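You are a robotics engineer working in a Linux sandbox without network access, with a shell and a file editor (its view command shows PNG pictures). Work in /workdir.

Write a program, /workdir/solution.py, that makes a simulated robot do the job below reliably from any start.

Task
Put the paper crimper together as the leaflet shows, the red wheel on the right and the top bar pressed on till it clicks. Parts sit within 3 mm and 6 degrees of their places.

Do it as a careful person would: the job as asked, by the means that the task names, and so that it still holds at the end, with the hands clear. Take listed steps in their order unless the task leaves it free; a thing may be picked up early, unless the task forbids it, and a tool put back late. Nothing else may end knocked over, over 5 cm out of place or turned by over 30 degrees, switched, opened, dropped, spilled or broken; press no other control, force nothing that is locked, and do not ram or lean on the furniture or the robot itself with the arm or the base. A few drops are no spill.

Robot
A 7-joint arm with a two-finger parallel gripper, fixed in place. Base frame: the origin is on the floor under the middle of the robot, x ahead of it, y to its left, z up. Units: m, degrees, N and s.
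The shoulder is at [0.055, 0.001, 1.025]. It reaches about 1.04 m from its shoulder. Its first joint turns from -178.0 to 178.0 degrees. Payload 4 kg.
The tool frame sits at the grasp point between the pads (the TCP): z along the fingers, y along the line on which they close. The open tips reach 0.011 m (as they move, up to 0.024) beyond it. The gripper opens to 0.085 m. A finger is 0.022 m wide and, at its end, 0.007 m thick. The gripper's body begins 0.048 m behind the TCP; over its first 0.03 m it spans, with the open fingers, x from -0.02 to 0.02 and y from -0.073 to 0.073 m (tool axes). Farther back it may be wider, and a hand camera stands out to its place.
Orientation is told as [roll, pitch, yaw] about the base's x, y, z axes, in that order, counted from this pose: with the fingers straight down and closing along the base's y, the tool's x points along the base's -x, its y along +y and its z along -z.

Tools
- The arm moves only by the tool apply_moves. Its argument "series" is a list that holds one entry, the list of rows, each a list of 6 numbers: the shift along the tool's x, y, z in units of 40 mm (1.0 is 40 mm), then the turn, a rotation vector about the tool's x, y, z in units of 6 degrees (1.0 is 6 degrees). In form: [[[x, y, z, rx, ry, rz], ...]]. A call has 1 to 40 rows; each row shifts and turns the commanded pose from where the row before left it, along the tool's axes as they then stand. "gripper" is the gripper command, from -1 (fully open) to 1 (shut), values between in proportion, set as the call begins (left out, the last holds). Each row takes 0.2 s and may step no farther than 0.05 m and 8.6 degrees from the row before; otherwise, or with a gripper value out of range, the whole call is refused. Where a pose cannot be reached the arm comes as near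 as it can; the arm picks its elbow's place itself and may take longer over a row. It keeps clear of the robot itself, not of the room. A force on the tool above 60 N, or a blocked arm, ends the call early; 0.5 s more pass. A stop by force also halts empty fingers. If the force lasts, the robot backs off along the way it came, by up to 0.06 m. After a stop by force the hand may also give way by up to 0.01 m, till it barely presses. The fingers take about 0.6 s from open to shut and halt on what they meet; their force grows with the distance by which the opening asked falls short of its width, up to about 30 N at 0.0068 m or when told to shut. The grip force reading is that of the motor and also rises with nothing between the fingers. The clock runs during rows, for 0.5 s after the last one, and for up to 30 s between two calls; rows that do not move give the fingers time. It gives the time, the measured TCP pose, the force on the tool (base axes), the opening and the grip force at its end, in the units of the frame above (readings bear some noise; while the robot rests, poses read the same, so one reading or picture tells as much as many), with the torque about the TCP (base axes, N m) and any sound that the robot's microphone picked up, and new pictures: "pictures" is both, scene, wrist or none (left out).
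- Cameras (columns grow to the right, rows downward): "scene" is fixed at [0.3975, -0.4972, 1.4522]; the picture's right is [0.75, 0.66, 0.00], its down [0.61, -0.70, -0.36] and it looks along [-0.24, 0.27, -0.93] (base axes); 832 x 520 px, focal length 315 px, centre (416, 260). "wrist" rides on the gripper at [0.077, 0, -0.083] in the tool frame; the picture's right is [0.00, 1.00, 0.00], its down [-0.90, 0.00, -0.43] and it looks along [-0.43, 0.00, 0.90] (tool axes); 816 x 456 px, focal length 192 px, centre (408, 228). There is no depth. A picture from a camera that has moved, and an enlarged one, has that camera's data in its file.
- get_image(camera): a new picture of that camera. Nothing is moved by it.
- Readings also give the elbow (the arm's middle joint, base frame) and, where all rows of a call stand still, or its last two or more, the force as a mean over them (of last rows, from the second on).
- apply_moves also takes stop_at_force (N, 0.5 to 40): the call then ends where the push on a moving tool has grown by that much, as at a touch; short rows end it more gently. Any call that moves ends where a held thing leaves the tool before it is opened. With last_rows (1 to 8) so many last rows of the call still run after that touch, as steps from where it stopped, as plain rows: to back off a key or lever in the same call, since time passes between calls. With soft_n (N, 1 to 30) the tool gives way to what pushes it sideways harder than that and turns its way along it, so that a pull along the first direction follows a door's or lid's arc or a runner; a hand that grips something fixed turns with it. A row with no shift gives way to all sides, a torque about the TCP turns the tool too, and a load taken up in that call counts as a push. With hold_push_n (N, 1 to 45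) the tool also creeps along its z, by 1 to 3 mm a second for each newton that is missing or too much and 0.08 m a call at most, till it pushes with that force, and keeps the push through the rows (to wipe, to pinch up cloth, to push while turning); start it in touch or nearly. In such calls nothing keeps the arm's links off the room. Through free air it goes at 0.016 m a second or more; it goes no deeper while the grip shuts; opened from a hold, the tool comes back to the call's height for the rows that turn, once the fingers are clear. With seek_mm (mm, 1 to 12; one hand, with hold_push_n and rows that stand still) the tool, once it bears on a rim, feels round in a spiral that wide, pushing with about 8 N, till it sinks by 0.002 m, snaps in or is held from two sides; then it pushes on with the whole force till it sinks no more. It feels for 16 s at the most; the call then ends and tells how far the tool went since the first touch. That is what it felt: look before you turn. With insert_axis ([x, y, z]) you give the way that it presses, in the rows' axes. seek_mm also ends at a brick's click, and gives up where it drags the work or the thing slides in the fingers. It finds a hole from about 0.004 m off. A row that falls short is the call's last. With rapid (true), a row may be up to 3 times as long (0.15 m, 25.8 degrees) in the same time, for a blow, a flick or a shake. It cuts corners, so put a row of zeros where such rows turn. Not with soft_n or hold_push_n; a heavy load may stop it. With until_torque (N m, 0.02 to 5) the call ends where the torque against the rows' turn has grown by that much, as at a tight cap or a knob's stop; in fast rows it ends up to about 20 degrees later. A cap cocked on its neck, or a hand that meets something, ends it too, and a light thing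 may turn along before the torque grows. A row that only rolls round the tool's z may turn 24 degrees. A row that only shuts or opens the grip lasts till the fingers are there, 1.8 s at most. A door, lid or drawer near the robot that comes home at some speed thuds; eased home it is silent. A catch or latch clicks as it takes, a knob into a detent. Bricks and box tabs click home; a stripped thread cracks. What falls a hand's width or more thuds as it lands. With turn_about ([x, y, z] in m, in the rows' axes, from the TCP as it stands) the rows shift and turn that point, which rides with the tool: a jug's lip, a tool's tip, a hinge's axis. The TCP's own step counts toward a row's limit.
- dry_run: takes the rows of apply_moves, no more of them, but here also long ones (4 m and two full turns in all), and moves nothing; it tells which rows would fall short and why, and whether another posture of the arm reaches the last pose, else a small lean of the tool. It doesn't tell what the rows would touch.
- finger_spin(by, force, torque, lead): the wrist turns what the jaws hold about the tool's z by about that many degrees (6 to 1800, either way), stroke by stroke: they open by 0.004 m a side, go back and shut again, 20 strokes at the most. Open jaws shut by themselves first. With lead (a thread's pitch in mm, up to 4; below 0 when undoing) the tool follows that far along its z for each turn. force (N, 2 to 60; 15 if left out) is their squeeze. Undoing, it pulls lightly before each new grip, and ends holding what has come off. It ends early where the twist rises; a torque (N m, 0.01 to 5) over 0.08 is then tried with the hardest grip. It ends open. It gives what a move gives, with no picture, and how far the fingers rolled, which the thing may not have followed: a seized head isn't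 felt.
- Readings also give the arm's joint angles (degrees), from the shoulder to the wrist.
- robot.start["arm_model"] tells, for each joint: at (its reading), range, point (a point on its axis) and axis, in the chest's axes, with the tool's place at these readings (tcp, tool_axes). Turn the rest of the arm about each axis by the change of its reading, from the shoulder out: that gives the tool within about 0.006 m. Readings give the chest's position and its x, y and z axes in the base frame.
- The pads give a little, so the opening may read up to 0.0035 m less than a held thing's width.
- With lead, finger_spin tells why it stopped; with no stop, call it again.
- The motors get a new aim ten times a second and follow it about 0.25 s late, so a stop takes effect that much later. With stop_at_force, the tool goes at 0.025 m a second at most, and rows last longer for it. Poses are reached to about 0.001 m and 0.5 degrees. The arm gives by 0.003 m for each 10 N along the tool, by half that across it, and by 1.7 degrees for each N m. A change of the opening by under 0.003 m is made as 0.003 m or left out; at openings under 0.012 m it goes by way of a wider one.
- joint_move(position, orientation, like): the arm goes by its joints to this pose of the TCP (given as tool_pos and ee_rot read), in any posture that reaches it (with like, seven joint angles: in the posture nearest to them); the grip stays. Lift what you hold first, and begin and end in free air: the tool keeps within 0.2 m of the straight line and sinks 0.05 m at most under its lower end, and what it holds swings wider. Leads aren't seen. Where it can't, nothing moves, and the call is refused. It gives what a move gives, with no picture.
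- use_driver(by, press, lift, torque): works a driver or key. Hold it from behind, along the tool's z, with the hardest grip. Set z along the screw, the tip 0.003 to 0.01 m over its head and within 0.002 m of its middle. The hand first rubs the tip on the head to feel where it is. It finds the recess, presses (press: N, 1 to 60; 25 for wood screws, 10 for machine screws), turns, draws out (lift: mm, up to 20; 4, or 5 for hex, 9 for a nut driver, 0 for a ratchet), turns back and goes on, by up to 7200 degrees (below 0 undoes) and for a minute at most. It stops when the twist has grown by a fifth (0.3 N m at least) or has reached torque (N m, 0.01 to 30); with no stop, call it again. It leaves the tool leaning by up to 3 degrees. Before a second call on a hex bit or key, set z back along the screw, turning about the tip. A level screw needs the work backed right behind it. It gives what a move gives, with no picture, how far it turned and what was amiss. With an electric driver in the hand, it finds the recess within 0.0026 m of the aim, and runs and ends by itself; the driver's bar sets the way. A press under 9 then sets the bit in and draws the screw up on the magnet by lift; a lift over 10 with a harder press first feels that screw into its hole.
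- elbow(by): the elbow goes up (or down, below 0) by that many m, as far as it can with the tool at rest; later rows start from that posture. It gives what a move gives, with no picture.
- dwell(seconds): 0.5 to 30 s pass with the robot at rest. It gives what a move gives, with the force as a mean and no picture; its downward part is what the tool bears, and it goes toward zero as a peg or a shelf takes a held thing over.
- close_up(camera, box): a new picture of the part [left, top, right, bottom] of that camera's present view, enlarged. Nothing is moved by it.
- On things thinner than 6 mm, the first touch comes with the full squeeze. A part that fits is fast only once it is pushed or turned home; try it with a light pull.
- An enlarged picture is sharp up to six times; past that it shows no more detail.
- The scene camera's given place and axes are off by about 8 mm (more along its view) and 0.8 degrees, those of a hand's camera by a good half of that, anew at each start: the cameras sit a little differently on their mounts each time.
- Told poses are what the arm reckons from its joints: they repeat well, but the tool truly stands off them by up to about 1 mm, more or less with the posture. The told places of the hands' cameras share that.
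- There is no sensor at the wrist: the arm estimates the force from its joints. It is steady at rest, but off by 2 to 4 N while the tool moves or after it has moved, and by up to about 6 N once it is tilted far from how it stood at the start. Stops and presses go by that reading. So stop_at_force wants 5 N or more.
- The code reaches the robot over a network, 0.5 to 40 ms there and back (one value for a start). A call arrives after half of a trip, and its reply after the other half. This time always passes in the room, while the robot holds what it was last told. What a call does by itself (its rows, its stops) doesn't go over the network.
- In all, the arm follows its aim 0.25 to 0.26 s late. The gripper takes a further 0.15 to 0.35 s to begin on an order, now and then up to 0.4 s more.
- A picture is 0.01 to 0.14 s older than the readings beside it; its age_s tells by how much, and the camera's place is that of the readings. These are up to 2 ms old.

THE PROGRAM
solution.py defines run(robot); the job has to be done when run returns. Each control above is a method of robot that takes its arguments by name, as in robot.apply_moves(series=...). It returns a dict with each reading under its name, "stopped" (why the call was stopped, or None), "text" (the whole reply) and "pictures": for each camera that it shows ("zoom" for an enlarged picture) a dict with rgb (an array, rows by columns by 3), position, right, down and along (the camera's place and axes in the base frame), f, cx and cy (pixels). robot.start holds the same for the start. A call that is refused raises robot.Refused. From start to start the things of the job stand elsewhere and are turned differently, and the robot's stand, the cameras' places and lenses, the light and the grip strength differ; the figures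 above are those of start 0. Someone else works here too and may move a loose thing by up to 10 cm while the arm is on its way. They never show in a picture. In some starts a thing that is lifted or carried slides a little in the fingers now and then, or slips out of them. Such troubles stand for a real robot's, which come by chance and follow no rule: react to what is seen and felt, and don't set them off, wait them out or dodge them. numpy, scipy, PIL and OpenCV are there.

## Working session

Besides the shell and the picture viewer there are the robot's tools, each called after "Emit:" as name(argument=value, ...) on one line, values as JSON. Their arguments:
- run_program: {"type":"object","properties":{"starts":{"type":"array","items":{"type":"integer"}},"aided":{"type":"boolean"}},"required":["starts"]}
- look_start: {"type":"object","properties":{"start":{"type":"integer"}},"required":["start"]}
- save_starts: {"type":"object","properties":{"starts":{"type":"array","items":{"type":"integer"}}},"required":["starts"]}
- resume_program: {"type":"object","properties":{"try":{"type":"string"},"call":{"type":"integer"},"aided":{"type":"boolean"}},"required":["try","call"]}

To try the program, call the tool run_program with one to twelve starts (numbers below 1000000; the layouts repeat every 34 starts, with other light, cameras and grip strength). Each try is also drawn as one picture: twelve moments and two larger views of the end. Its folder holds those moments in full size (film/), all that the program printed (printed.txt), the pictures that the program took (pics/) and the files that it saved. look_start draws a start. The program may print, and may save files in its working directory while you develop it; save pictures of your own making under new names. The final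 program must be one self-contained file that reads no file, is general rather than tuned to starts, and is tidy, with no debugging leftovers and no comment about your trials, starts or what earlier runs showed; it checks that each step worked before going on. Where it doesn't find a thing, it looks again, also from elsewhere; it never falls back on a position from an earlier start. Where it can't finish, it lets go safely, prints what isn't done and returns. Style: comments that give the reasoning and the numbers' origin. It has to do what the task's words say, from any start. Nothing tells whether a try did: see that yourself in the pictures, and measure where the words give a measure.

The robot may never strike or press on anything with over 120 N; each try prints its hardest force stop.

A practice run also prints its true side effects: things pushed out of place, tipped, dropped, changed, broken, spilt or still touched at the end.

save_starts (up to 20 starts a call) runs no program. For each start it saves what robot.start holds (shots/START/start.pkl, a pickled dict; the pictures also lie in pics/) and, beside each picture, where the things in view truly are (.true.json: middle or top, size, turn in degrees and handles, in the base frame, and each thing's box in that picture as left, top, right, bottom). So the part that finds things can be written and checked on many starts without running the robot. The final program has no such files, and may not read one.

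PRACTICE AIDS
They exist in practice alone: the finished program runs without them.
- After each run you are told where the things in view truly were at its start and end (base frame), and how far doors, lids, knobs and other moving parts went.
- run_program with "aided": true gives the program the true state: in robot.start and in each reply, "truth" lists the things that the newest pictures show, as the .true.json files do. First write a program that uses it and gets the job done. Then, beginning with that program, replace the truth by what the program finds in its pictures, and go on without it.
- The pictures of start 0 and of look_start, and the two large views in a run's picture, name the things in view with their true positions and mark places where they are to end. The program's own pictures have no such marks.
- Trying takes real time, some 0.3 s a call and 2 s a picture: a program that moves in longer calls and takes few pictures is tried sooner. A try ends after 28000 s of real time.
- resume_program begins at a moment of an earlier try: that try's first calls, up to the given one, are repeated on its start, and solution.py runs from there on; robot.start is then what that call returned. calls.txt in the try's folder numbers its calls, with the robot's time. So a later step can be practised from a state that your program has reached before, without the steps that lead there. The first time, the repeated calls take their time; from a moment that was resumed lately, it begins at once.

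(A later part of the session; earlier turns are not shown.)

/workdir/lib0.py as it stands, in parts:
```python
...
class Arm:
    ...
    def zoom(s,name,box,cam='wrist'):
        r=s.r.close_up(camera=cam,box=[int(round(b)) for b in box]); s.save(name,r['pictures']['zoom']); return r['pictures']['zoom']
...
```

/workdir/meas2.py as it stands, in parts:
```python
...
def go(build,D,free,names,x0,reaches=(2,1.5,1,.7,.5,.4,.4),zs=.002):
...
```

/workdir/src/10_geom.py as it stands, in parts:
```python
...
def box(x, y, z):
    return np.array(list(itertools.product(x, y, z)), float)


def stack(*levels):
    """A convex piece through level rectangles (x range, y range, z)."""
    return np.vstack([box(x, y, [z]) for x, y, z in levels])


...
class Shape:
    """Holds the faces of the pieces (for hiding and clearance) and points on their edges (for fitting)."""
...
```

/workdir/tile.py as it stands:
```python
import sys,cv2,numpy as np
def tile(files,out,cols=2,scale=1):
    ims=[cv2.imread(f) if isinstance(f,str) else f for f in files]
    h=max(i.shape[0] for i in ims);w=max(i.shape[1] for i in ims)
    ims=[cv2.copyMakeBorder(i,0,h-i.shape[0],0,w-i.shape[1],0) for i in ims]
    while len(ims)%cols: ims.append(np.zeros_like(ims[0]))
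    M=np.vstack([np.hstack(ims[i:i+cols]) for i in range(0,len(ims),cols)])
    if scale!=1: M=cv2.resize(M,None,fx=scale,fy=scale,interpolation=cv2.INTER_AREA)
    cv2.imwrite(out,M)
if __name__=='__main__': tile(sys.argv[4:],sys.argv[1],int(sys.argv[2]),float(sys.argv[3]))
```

```bash
cd /workdir; cut -c1-230 runs/011_start2/log.txt; tail -12 runs/011_start7/log.txt | cut -c1-230
```

```text
[6s c1]   move None [ 415.1  284.8 1049.7][  -0.2    0.  -140.8] gap 85.1 F [1.4, -1.1, -2.7] j [ 32  21 -10  80   3  79  -2]  
[13s c3]   move True [-55.6 -34.8 161.6][   0.1   25.1 -165.2] gap 85.1 F [1.7, -0.8, -0.3] j [  64   35    6   92   26   56 -104]  
[17s c3]   move True [ -0.7 -31.7 173.7][  0.1   4.9 -95.2] gap 85.1 F [0.6, 0.8, 1.3] j [ 25  34 -23  89  16  55 -12]  
[20s c3]   move True [ 51.4 -43.5 161.3][  0.1  25.  -25.2] gap 85.1 F [2.3, -1.8, -2.1] j [-12  49 -56  89  17  54  70]  
[23s c3]   move None [ 51.6 -44.1 162.1][  0.   24.7 -25.1] gap 85.1 F [2.1, -2.3, -0.8] j [  9  37 -16  90 -19  55 100]  
[23s c4] frame [488.98 361.67 739.74] -44.95241878368892 mount [-3.05 -5.68 -8.12] [ 0.51 -0.28  0.27]
[28s c4]   move True [-130.1 -110.2  260.7][ -0.1  10.1 -90.1] gap 85.1 F [0.9, 1.2, -1.4] j [ 56  16  -1  98   3  57 -13]  
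[31s c4]   move True [ 130.3 -109.8  260.1][ -0.1  10.1 -90.1] gap 85.1 F [1.1, -0.2, -0.3] j [25 20  6 92 -8 59 29]  
[31s c13] stock [('red-w', '[-195.8  -35.2   27.3][ 0.   0.  -8.7]'), ('plain', '[-188.1   28.6   26.8][ -0.   -0.  171.9]'), ('rolle', '[-192.3   -5.5   -0.3][ -0.   -0.  172.3]'), ('feed ', '[ 222.7 -102.5   -0.2][ 0.  -0.  57.1
[31s c13] TAKE red-wheeled roller [-195.8  -35.2   27.3][ 0.   0.  -8.7] cost 5 pitch 0 w 0.024 gap 0.04
[46s c13]   move True [-196.4  -34.9  101.3][ 0.2 -0.1 -8.7] gap 40.6 F [0.4, 0.7, -1.6] j [ 53  44 -13  82  12  55  57]  
[46s c13] refind red-wheeled roller e0.60 c0.89 s0.97 [-196.2  -34.2   26.8][ 0.   0.  -7.1] 3
[48s c13]   move True [-196.5  -34.2   71.2][-0.3 -0.1 -7.2] gap 40.6 F [-0.2, -0.2, -1.4] j [ 53  47 -13  83  12  52  58]  
[50s c13]   move True [-196.   -34.4   40.8][-0.2 -0.1 -7.2] gap 40.6 F [0.7, 0.5, -1.2] j [ 53  50 -13  84  13  48  57]  
[50s c14] refind red-wheeled roller e0.57 c0.89 s0.91 [-196.3  -33.6   27.2][ 0.   0.  -7.2] 4
[51s c14]   move None [-196.   -34.7   40.8][ 0.2 -0.1 -7.2] gap 23.7 F [0.6, 0.3, -0.4] j [ 54  49 -13  84  13  48  57]  
[53s c14]   move True [-196.2  -34.4  101.3][ 0.3  0.  -7.2] gap 23.7 F [0.1, -0.6, -3.1] j [ 53  44 -13  82  11  55  58]  
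[56s c14]   move True [ -0.4  -0.  115.7][-0.1 -0.1 -0.1] gap 23.7 F [0.7, -0.4, -3.0] j [ 32  45 -15  77  12  60  86]  
[56s c17] hold e0.60 c0.89 s0.81 [ -1.   -0.1 102.4][-0.1  0.4 -0.3] tries 60 slid [-0.64 -0.07  0.85] [-0.01  0.48 -0.11] frame [-0.6   0.18  0.04] 0.02 5
[60s c17]   move True [ -0.4   0.4 111.8][-0.1 -0.6  0.4] gap 23.7 F [1.8, -0.6, -2.3] j [ 32  46 -15  77  13  59  86]  
[64s c17]   move True [-0.3  0.3 48.2][ 0.  -0.4  0.3] gap 23.7 F [2.3, -1.7, 4.3] j [ 33  51 -14  80  14  51  84]  
[64s c17] PUT [-0.6  0.2 34.2][ 0. -0.  0.] short 0.6
[66s c17]   move None [-0.3  0.3 48.1][-0.1 -0.4  0.3] gap 32.6 F [3.0, -0.7, 1.5] j [ 33  51 -14  80  14  51  84]  
[68s c17]   move True [  0.8   0.1 114.2][ 0.  -0.4  0.3] gap 32.6 F [2.3, 0.9, -2.2] j [ 32  45 -16  77  13  60  86]  
[68s c17] seated True [-0.3  0.8 34.4][0.2 0.6 0.3] e 0.68 6
[68s c18] TAKE plain roller [-188.1   28.6   26.8][ -0.   -0.  171.9] cost 27 pitch 0 w 0.024 gap 0.032
[71s c18]   move True [-172.2   26.5  100.8][ 0.  0. -8.] gap 32.6 F [1.4, 0.4, -0.5] j [ 50  51 -14  68  12  63  62]  
[71s c18] refind plain roller e0.36 c0.94 s0.98 [-188.3   28.5   26.7][ -0.   -0.  171.3] 7
[72s c18]   move True [-173.4   25.7   71.2][ 0.   0.  -8.5] gap 32.6 F [2.0, 0.0, -1.1] j [ 50  53 -13  70  12  59  61]  
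[75s c18]   move True [-173.4   26.    41.1][ 0.   0.  -8.5] gap 32.6 F [2.4, 0.2, -0.5] j [ 51  55 -13  71  13  56  61]  
[75s c18] refind plain roller e0.42 c0.93 s0.98 [-188.5   28.6   27. ][ -0.   -0.  171.8] 8
[76s c18]   move None [-173.4   26.2   41.4][ 0.   0.  -8.5] gap 23.7 F [2.7, 0.3, 0.2] j [ 51  55 -13  71  13  56  61]  
[78s c18]   move True [-173.6   26.5  101. ][ 0.   0.  -8.5] gap 23.7 F [3.4, 0.5, -2.3] j [ 51  50 -13  68  11  63  62]  
[84s c18]   move True [-14.8  -0.2 115.6][  -0.1    0.1 -179.8] gap 23.7 F [2.6, -1.1, -2.3] j [ 56  45  27  78 -21  61 -71]  
[84s c22] hold e0.60 c0.78 s0.97 [  0.1  -0.  100.2][0.1 0.5 0.5] tries 60 slid [-0.1   0.06 -1.23] [0.02 0.64 0.39] frame [ 0.11 -0.13 -0.05] -0.01 9
[98s c22]   move True [ 15.3  -0.3 115.8][-0.1  0.3 -0.9] gap 23.7 F [0.1, 0.7, -3.1] j [ 28  46 -18  76  15  60  85]  
[98s c26] hold e0.62 c0.89 s0.93 [ -0.6  -0.5 106.1][  0.1   1.6 179.3] tries 60 slid [0.84 0.44 5.6 ] [ 0.    1.23 -0.19] frame [-0.57  0.1  -0.09] -0.03 10
[104s c26]   move True [ 15.3  -0.1 109.3][ 0.   1.8 -0.4] gap 23.7 F [1.0, -0.4, -2.1] j [ 27  46 -19  76  14  60  87]  
[104s c30] hold e0.66 c0.92 s0.92 [ 0.4 -0.6 95.1][ -0.1  -1.4 179.4] tries 60 slid [-1.22  0.15 -4.92] [-0.09 -1.51 -0.31] frame [-0.11  0.21  0.18] -0.0 11
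[109s c30]   move True [ 14.2   0.8 115.6][0.  0.2 0.1] gap 23.7 F [0.6, -1.7, -1.5] j [ 29  46 -19  76  15  60  86]  
[109s c33] hold e0.67 c0.91 s0.92 [ -0.9   0.  101. ][  -0.1    0.1 -179.9] tries 60 slid [ 0.65  0.14 -0.  ] [-0.04 -0.07  0.11] frame [-0.68  0.11 -0.03] -0.02 12
[114s c33]   move True [ 14.2   0.8 112.4][-0.1  0.3  0.1] gap 23.7 F [1.1, -1.2, -1.4] j [ 29  46 -18  76  15  60  86]  
[116s c33]   move True [14.1  0.8 72.2][0.  0.1 0.1] gap 23.7 F [0.1, -1.9, 1.7] j [ 29  49 -18  78  16  55  85]  
[116s c33] PUT [-0.7  0.1 58.2][ -0.   0. 180.] short -0.8
[117s c33]   move None [13.9  0.4 69.8][0.  0.4 0.1] gap 32.3 F [1.5, -0.8, -1.3] j [ 29  50 -18  78  16  55  85]  
[119s c33]   move True [ 14.    0.6 114.2][0.  0.4 0.1] gap 32.3 F [2.2, -0.2, -1.0] j [ 28  46 -19  76  15  60  86]  
[119s c34] seated True [-0.5  0.1 56.6][  0.2   0.5 179.9] e 0.61 13
[119s c34] TAKE bearing block [ 105.5 -141.7    0.1][  -0.     0.  -160.6] cost 4 pitch 0 w 0.0187 gap 0.035
[123s c34]   move True [ 105.4 -142.6   95.4][ -0.1   0.1 -70.5] gap 35.5 F [0.0, -1.4, -1.7] j [ 23  33  -2 104   1  42  39]  
[123s c34] refind bearing block e0.93 c0.95 s1.00 [ 105.1 -141.1    1.4][  -0.     0.  -160.5] 14
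[124s c34]   move True [ 104.6 -142.2   67.5][ -0.1   0.1 -70.4] gap 35.5 F [0.4, -1.5, -1.1] j [ 24  36  -2 105   1  38  39]  
[126s c34]   move True [ 104.5 -141.7   37.2][ -0.1   0.2 -70.4] gap 35.5 F [0.6, -1.5, -1.5] j [ 24  40  -2 106   2  34  38]  
[126s c34] refind bearing block e0.93 c0.95 s1.00 [ 104.9 -140.7    1.1][  -0.     0.  -160.5] 15
[128s c34]   move None [ 104.4 -141.6   37.5][ -0.1   0.2 -70.4] gap 18.9 F [0.0, -1.2, -1.3] j [ 24  40  -2 106   2  34  38]  
[130s c34]   move True [ 104.5 -141.6   97.3][ -0.1   0.2 -70.4] gap 18.9 F [1.0, -1.6, -1.1] j [ 23  33  -2 104   2  43  38]  
[133s c34]   move True [-56.7   0.1 132.8][ -0.1   0.  -90. ] gap 18.9 F [3.2, 0.0, -0.8] j [47 42  3 77 -2 61  1]  
[133s c38] hold e0.69 c0.94 s1.00 [-56.8   0.1  93.4][ -7.2  -0.3 179.7] tries 60 slid [ 0.05 -0.06 -2.63] [-7.24 -0.16 -0.29] frame [-0.02  0.04 -0.22] -0.05 16
[138s c38]   move True [-56.1   5.  135. ][  0.2  -7.  -90. ] gap 18.9 F [2.3, 0.9, -0.7] j [47 48  3 65 -2 74  1]  
[138s c41] hold e0.69 c0.96 s1.00 [-56.1   0.2  96.1][ -0.3  -0.1 179.6] tries 60 slid [0.12 0.06 0.21] [-0.01 -0.15 -0.1 ] frame [-0.13  0.03 -0.04] -0.0 17
[142s c41]   move True [-56.1   4.9 131.7][  0.2  -7.  -90. ] gap 18.9 F [1.8, 0.9, -0.8] j [47 48  3 66 -2 73  1]  
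[144s c41]   move False [-56.3   4.6 110.8][  0.1  -7.2 -89.7] gap 18.9 F [1.1, -0.7, -1.4] j [47 50  2 67 -2 71  1] stopped in row 7: the force on the tool changed by as much as was asked; the commanded pose now lies on the row's
[144s c41] PUT [-56.1   0.   63.2][  0.  -0. 180.] short 8.7
[145s c41]   move True [-56.6   5.5 135.6][  0.1  -7.4 -89.5] gap 18.9 F [2.7, 1.0, -1.0] j [47 48  2 64 -2 75  1]  
[146s c41]   move True [-55.6   5.  135.4][  0.6  -7.2 -89.5] gap 18.9 F [1.3, -0.1, -2.3] j [47 48  2 65 -1 74  1]  
[146s c41] hold e0.72 c0.98 s1.00 [-55.2   0.2  96.1][  -0.3    0.3 -179.9] tries 1 slid [-0.06 -0.15 -0.38] [-0.25 -0.03 -0.05] frame [-0.08  0.34 -0.13] -0.04 18
[148s c41]   move True [-56.6   6.3 132. ][  0.5  -7.8 -89.5] gap 18.9 F [2.2, 2.2, -2.2] j [47 49  2 64 -1 75  0]  
[150s c41]   move False [-56.1   4.3 111.3][  0.6  -7.3 -89.8] gap 18.9 F [1.4, 0.6, -3.1] j [47 50  2 67 -1 71  0] stopped in row 7: the force on the tool changed by as much as was asked; the commanded pose now lies on the row's 
[150s c41] PUT [-56.1   0.4  63.1][  0.  -0. 180.] short 8.9
[151s c41]   move True [-56.2   5.7 136.6][  0.6  -7.4 -89.5] gap 18.9 F [1.8, 1.3, -1.4] j [47 48  2 64 -1 75  0]  
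[152s c41]   move True [-55.7   6.6 136.3][ -0.   -7.6 -89.5] gap 18.9 F [0.7, 2.0, -2.2] j [47 49  2 64 -1 75  1]  
[152s c41] hold e0.74 c0.94 s0.89 [-55.7   2.4  98. ][   1.5   -1.1 -179.8] tries 1 slid [-0.05 -0.86  1.01] [ 1.43 -0.83  0.17] frame [ 0.12  0.1  -0.2 ] -0.02 19
[153s c41]   move True [-56.2   4.5 132.4][  1.2  -6.3 -89.6] gap 18.9 F [0.4, 0.0, -2.3] j [48 48  2 67 -1 72  0]  
[156s c41]   move False [-56.3   3.3 109.8][  1.2  -5.7 -89.7] gap 18.9 F [0.2, -0.6, -3.1] j [48 48  2 69  0 68  0] stopped in row 8: the force on the tool changed by as much as was asked; the commanded pose now lies on the row's
[156s c41] PUT [-55.9   0.1  63. ][  0.  -0. 180.] short 8.4
[157s c41]   move True [-56.6   4.  136.1][  1.2  -6.  -89.7] gap 18.9 F [1.7, 1.4, 0.4] j [47 47  2 67  0 72  0]  
[158s c41]   move True [-56.9   3.6 136. ][  1.2  -6.4 -89.7] gap 18.9 F [0.7, 0.4, 0.2] j [47 47  2 66  0 73  0]  
[158s c41] hold e0.72 c0.94 s0.89 [-56.2   0.1  97.6][   0.3   -0.3 -179.8] tries 1 slid [ 0.09  0.09 -0.08] [-0.05 -0.36  0.12] frame [-0.05  0.15 -0.25] -0.0 20
[159s c41]   move True [-56.9   4.  132.2][  1.7  -6.4 -90.2] gap 18.9 F [1.3, 0.3, 1.2] j [48 48  2 66  0 72 -1]  
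[162s c41]   move False [-57.1   3.3 107.5][  1.7  -5.7 -90.1] gap 18.9 F [0.1, 1.9, -6.3] j [48 49  2 70  0 68 -1] stopped in row 8: the force on the tool changed by as much as was asked; the commanded pose now lies on the row's 
[162s c41] PUT [-56.    0.2  63. ][  0.  -0. 180.] short 6.1
[163s c42]   move True [-56.9   4.  137.9][  1.7  -6.1 -90.1] gap 18.9 F [2.1, -0.4, 0.2] j [48 47  2 67  0 72 -1]  
[163s c42] SETBACK the part does not go in
[163s c42] END
[28s c11] stock [('red-w', '[-223.6  -63.3   27. ][ 0.   0.  26.3]'), ('plain', '[-252.3   -6.1   26.6][  -0.    -0.  -152.9]'), ('rolle', '[-237.6  -35.1   -0. ][  -0.    -0.  -153.5]'), ('feed ', '[ 233.3 -129.     0. ][ 0.  -0.
[28s c11] ASIDE top bar [164.6 -21.4   0.3][  -0.   -0. -169.]
[28s c12] TAKE top bar [164.6 -21.4   0.3][  -0.   -0. -169.] cost 2 pitch 0 w 0.044 gap 0.06
[42s c12]   move True [163.9 -21.4  83.8][   0.1    0.1 -168.8] gap 60.0 F [1.8, 0.5, 0.1] j [ 23  71  21  25 -20  86 -48]  
[42s c13] refind top bar e0.77 c1.00 s1.00 [165.8 -21.1   0.1][  -0.   -0. -169.] 3
[44s c13]   move True [165.8 -21.2  54.2][   0.1    0.1 -168.8] gap 60.5 F [1.1, 1.3, 0.4] j [ 24  72  23  27 -22  82 -47]  
[46s c13]   move True [165.3 -20.6  23.9][   0.1    0.1 -168.8] gap 60.0 F [1.3, 0.9, 1.2] j [ 24  74  23  29 -22  79 -47]  
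[46s c13] refind top bar e0.84 c0.95 s1.00 [166.  -21.    0.2][  -0.   -0. -169.] 4
[48s c13]   move None [165.4 -20.7  24.2][   0.1    0.2 -168.8] gap 43.9 F [0.9, 1.2, 1.4] j [ 24  74  23  29 -22  79 -47]  
[49s c13]   move False [165.7 -20.3  78.2][  -0.     0.2 -168.9] gap 33.1 F [0.7, 0.7, 2.5] j [ 23  71  23  25 -22  85 -48] stopped in row 6: the held thing left the tool; the commanded pose is now the measured one 
[49s c13] SETBACK the part was not lifted
[49s c13] END
```

```bash
cd /workdir; R=runs/011_start2; python tile.py v/m.png 2 1 $R/d05* $R/d10* $R/d14* $R/d15* $R/d16* $R/d17*; ls $R/pics | tail -5; ls $R/film
```

```text
084_zoom.png
089_zoom.json
089_zoom.png
095_zoom.json
095_zoom.png
00_0s.png
01_13s.png
02_28s.png
03_51s.png
04_66s.png
05_76s.png
06_96s.png
07_109s.png
08_123s.png
09_138s.png
10_153s.png
11_163s.png
```

View /workdir/v/m.png

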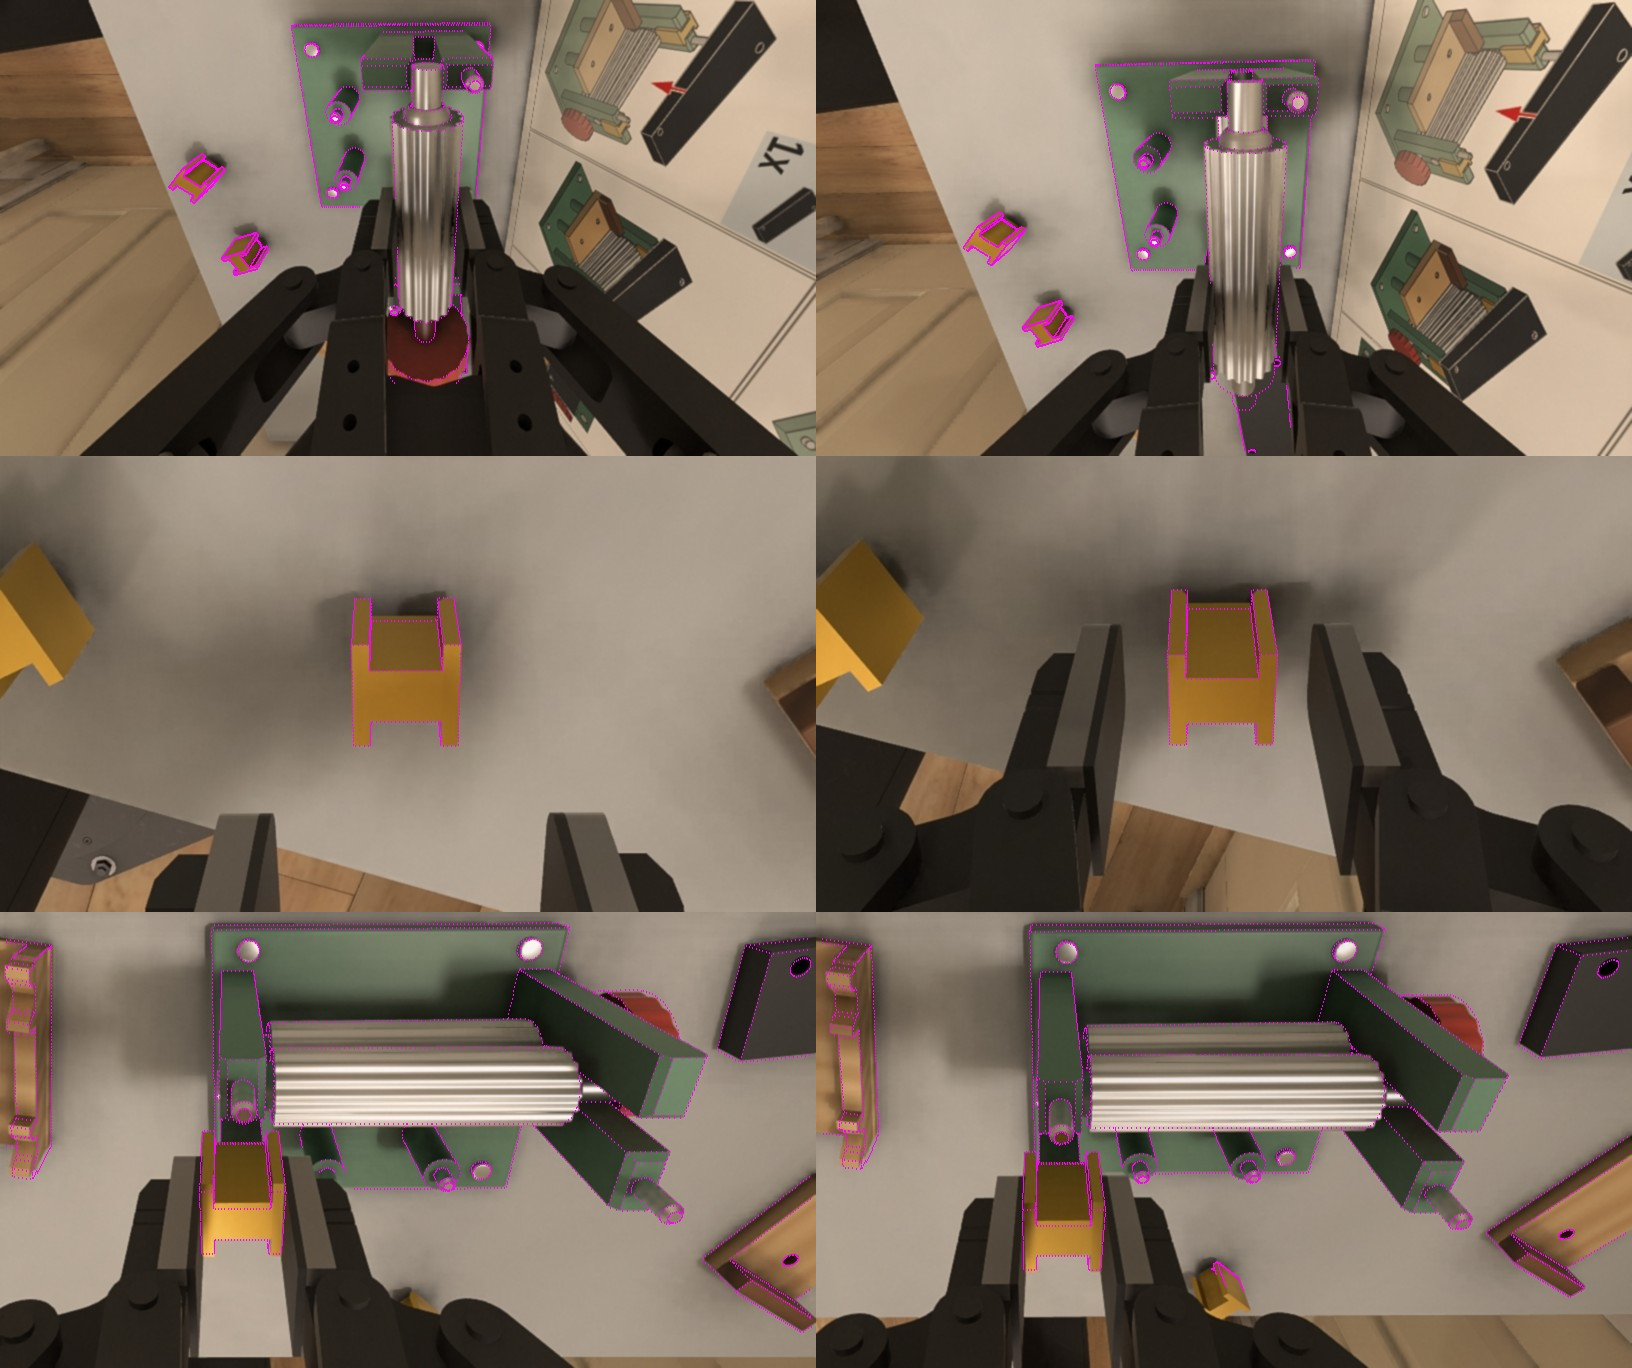

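```bash
cd /workdir; R=runs/011_start2; grep close_up $R/calls.txt | tail -9 | cut -c1-100; python - <<'E'
import cv2,glob,numpy as np
from tile import tile
f=sorted(glob.glob('runs/011_start2/pics/*zoom.png'))[-7:];print(f)
def c(fn,x,y,w=200,h=200,k=4):
    im=cv2.imread(fn)[y:y+h,x:x+w];im=(255*(im/255.)**0.7).astype(np.uint8)
    return cv2.resize(im,None,fx=k,fy=k,interpolation=cv2.INTER_CUBIC)
tile([c(f[1],310,100),c(f[2],150,180),c('runs/006_start3/b1.png',308,128),c('runs/006_start3/b2.png',308,128)],'v/m.png',2)
E
```

```text
44 109.3 s close_up
49 119.0 s close_up
51 122.8 s close_up
54 126.4 s close_up
58 132.7 s close_up
60 137.5 s close_up
65 146.4 s close_up
70 152.3 s close_up
75 158.2 s close_up
['runs/011_start2/pics/067_zoom.png', 'runs/011_start2/pics/070_zoom.png', 'runs/011_start2/pics/075_zoom.png', 'runs/011_start2/pics/078_zoom.png', 'runs/011_start2/pics/084_zoom.png', 'runs/011_start2/pics/089_zoom.png', 'runs/011_start2/pics/095_zoom.png']
```

View /workdir/v/m.png

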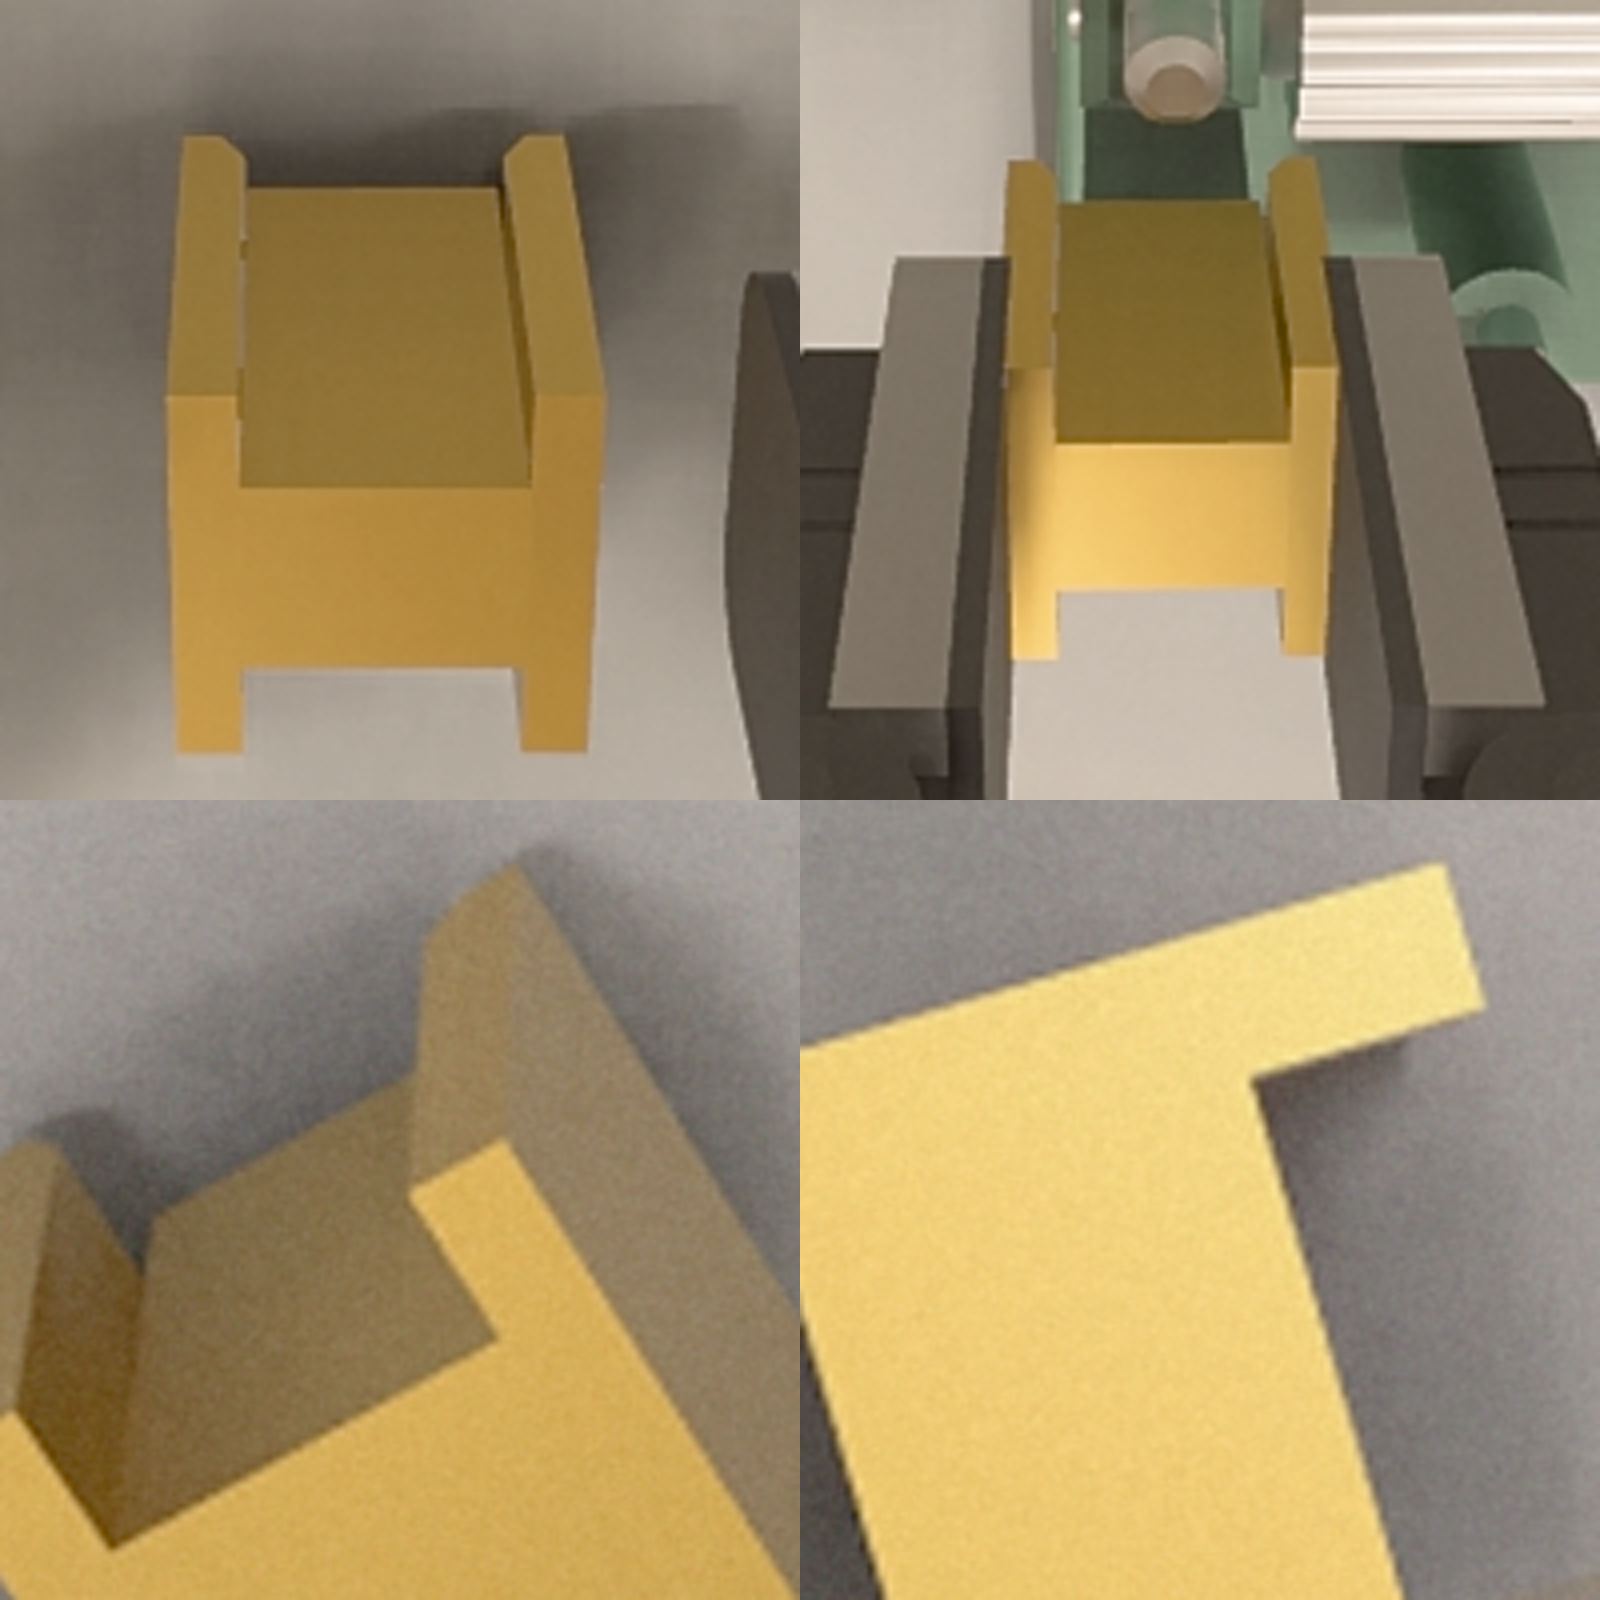

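```bash
cd /workdir; export OMP_NUM_THREADS=1
cat > meas4.py <<'E'
exec(open('dimfit.py').read())
exec(open('src/20_models.py').read())
m=pickle.load(open('x2.pkl','rb'))[:6]
exec(open('meas2.py').read().split('def block')[0].split('\n',2)[2])
def block(d,sp):
    p=[box((-d['g'],d['g']),(-d['w'],d['w']),(d['wz'],d['h']))]
    for s in(-1,1):
        y=(-d['y'],d['y'])
        p.append(stack((s*np.array([d['g']+d['tf'],d['x']]),y,d['fz']),(s*np.array([d['g'],d['x']]),y,d['tz']),(s*np.array([d['g'],d['x']]),y,d['h'])))
    return Shape(p,spacing=.4)
D=dict(g=6.3,w=5,wz=1.5,h=24.8,x=9.35,y=10,tf=1.3,fz=4,tz=5.5)
ims=go(block,D,list(D),['b0','b1','b2'],[.6455,.396,.7393,-103],zs=1e-4)
import json
def P(n):
    j=json.load(open(f'runs/011_start2/pics/{n}_zoom.json'));return j
print(P('067'))
tile(ims,'v/m.png',2)
E
python meas4.py
```

```text
agree [0.85, 0.98, 1.0] rms [0.7, 0.49, 0.5]
agree [0.99, 0.99, 1.0] rms [0.43, 0.38, 0.36]
{'g': 6.32, 'w': 5.0, 'wz': 1.32, 'h': 24.93, 'x': 9.37, 'y': 9.96, 'tf': 1.46, 'fz': 4.11, 'tz': 5.86} [644.808 395.971 739.392] -103.04875985076248
{'position': [0.4956, 0.2552, 0.9183], 'right': [0.9033, -0.4289, -0.0012], 'down': [-0.3871, -0.8164, 0.4285], 'along': [-0.1849, -0.3866, -0.9035], 'f': 1017.6, 'cx': 381.5, 'cy': 185.6, 'age_s': 0.093}
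```

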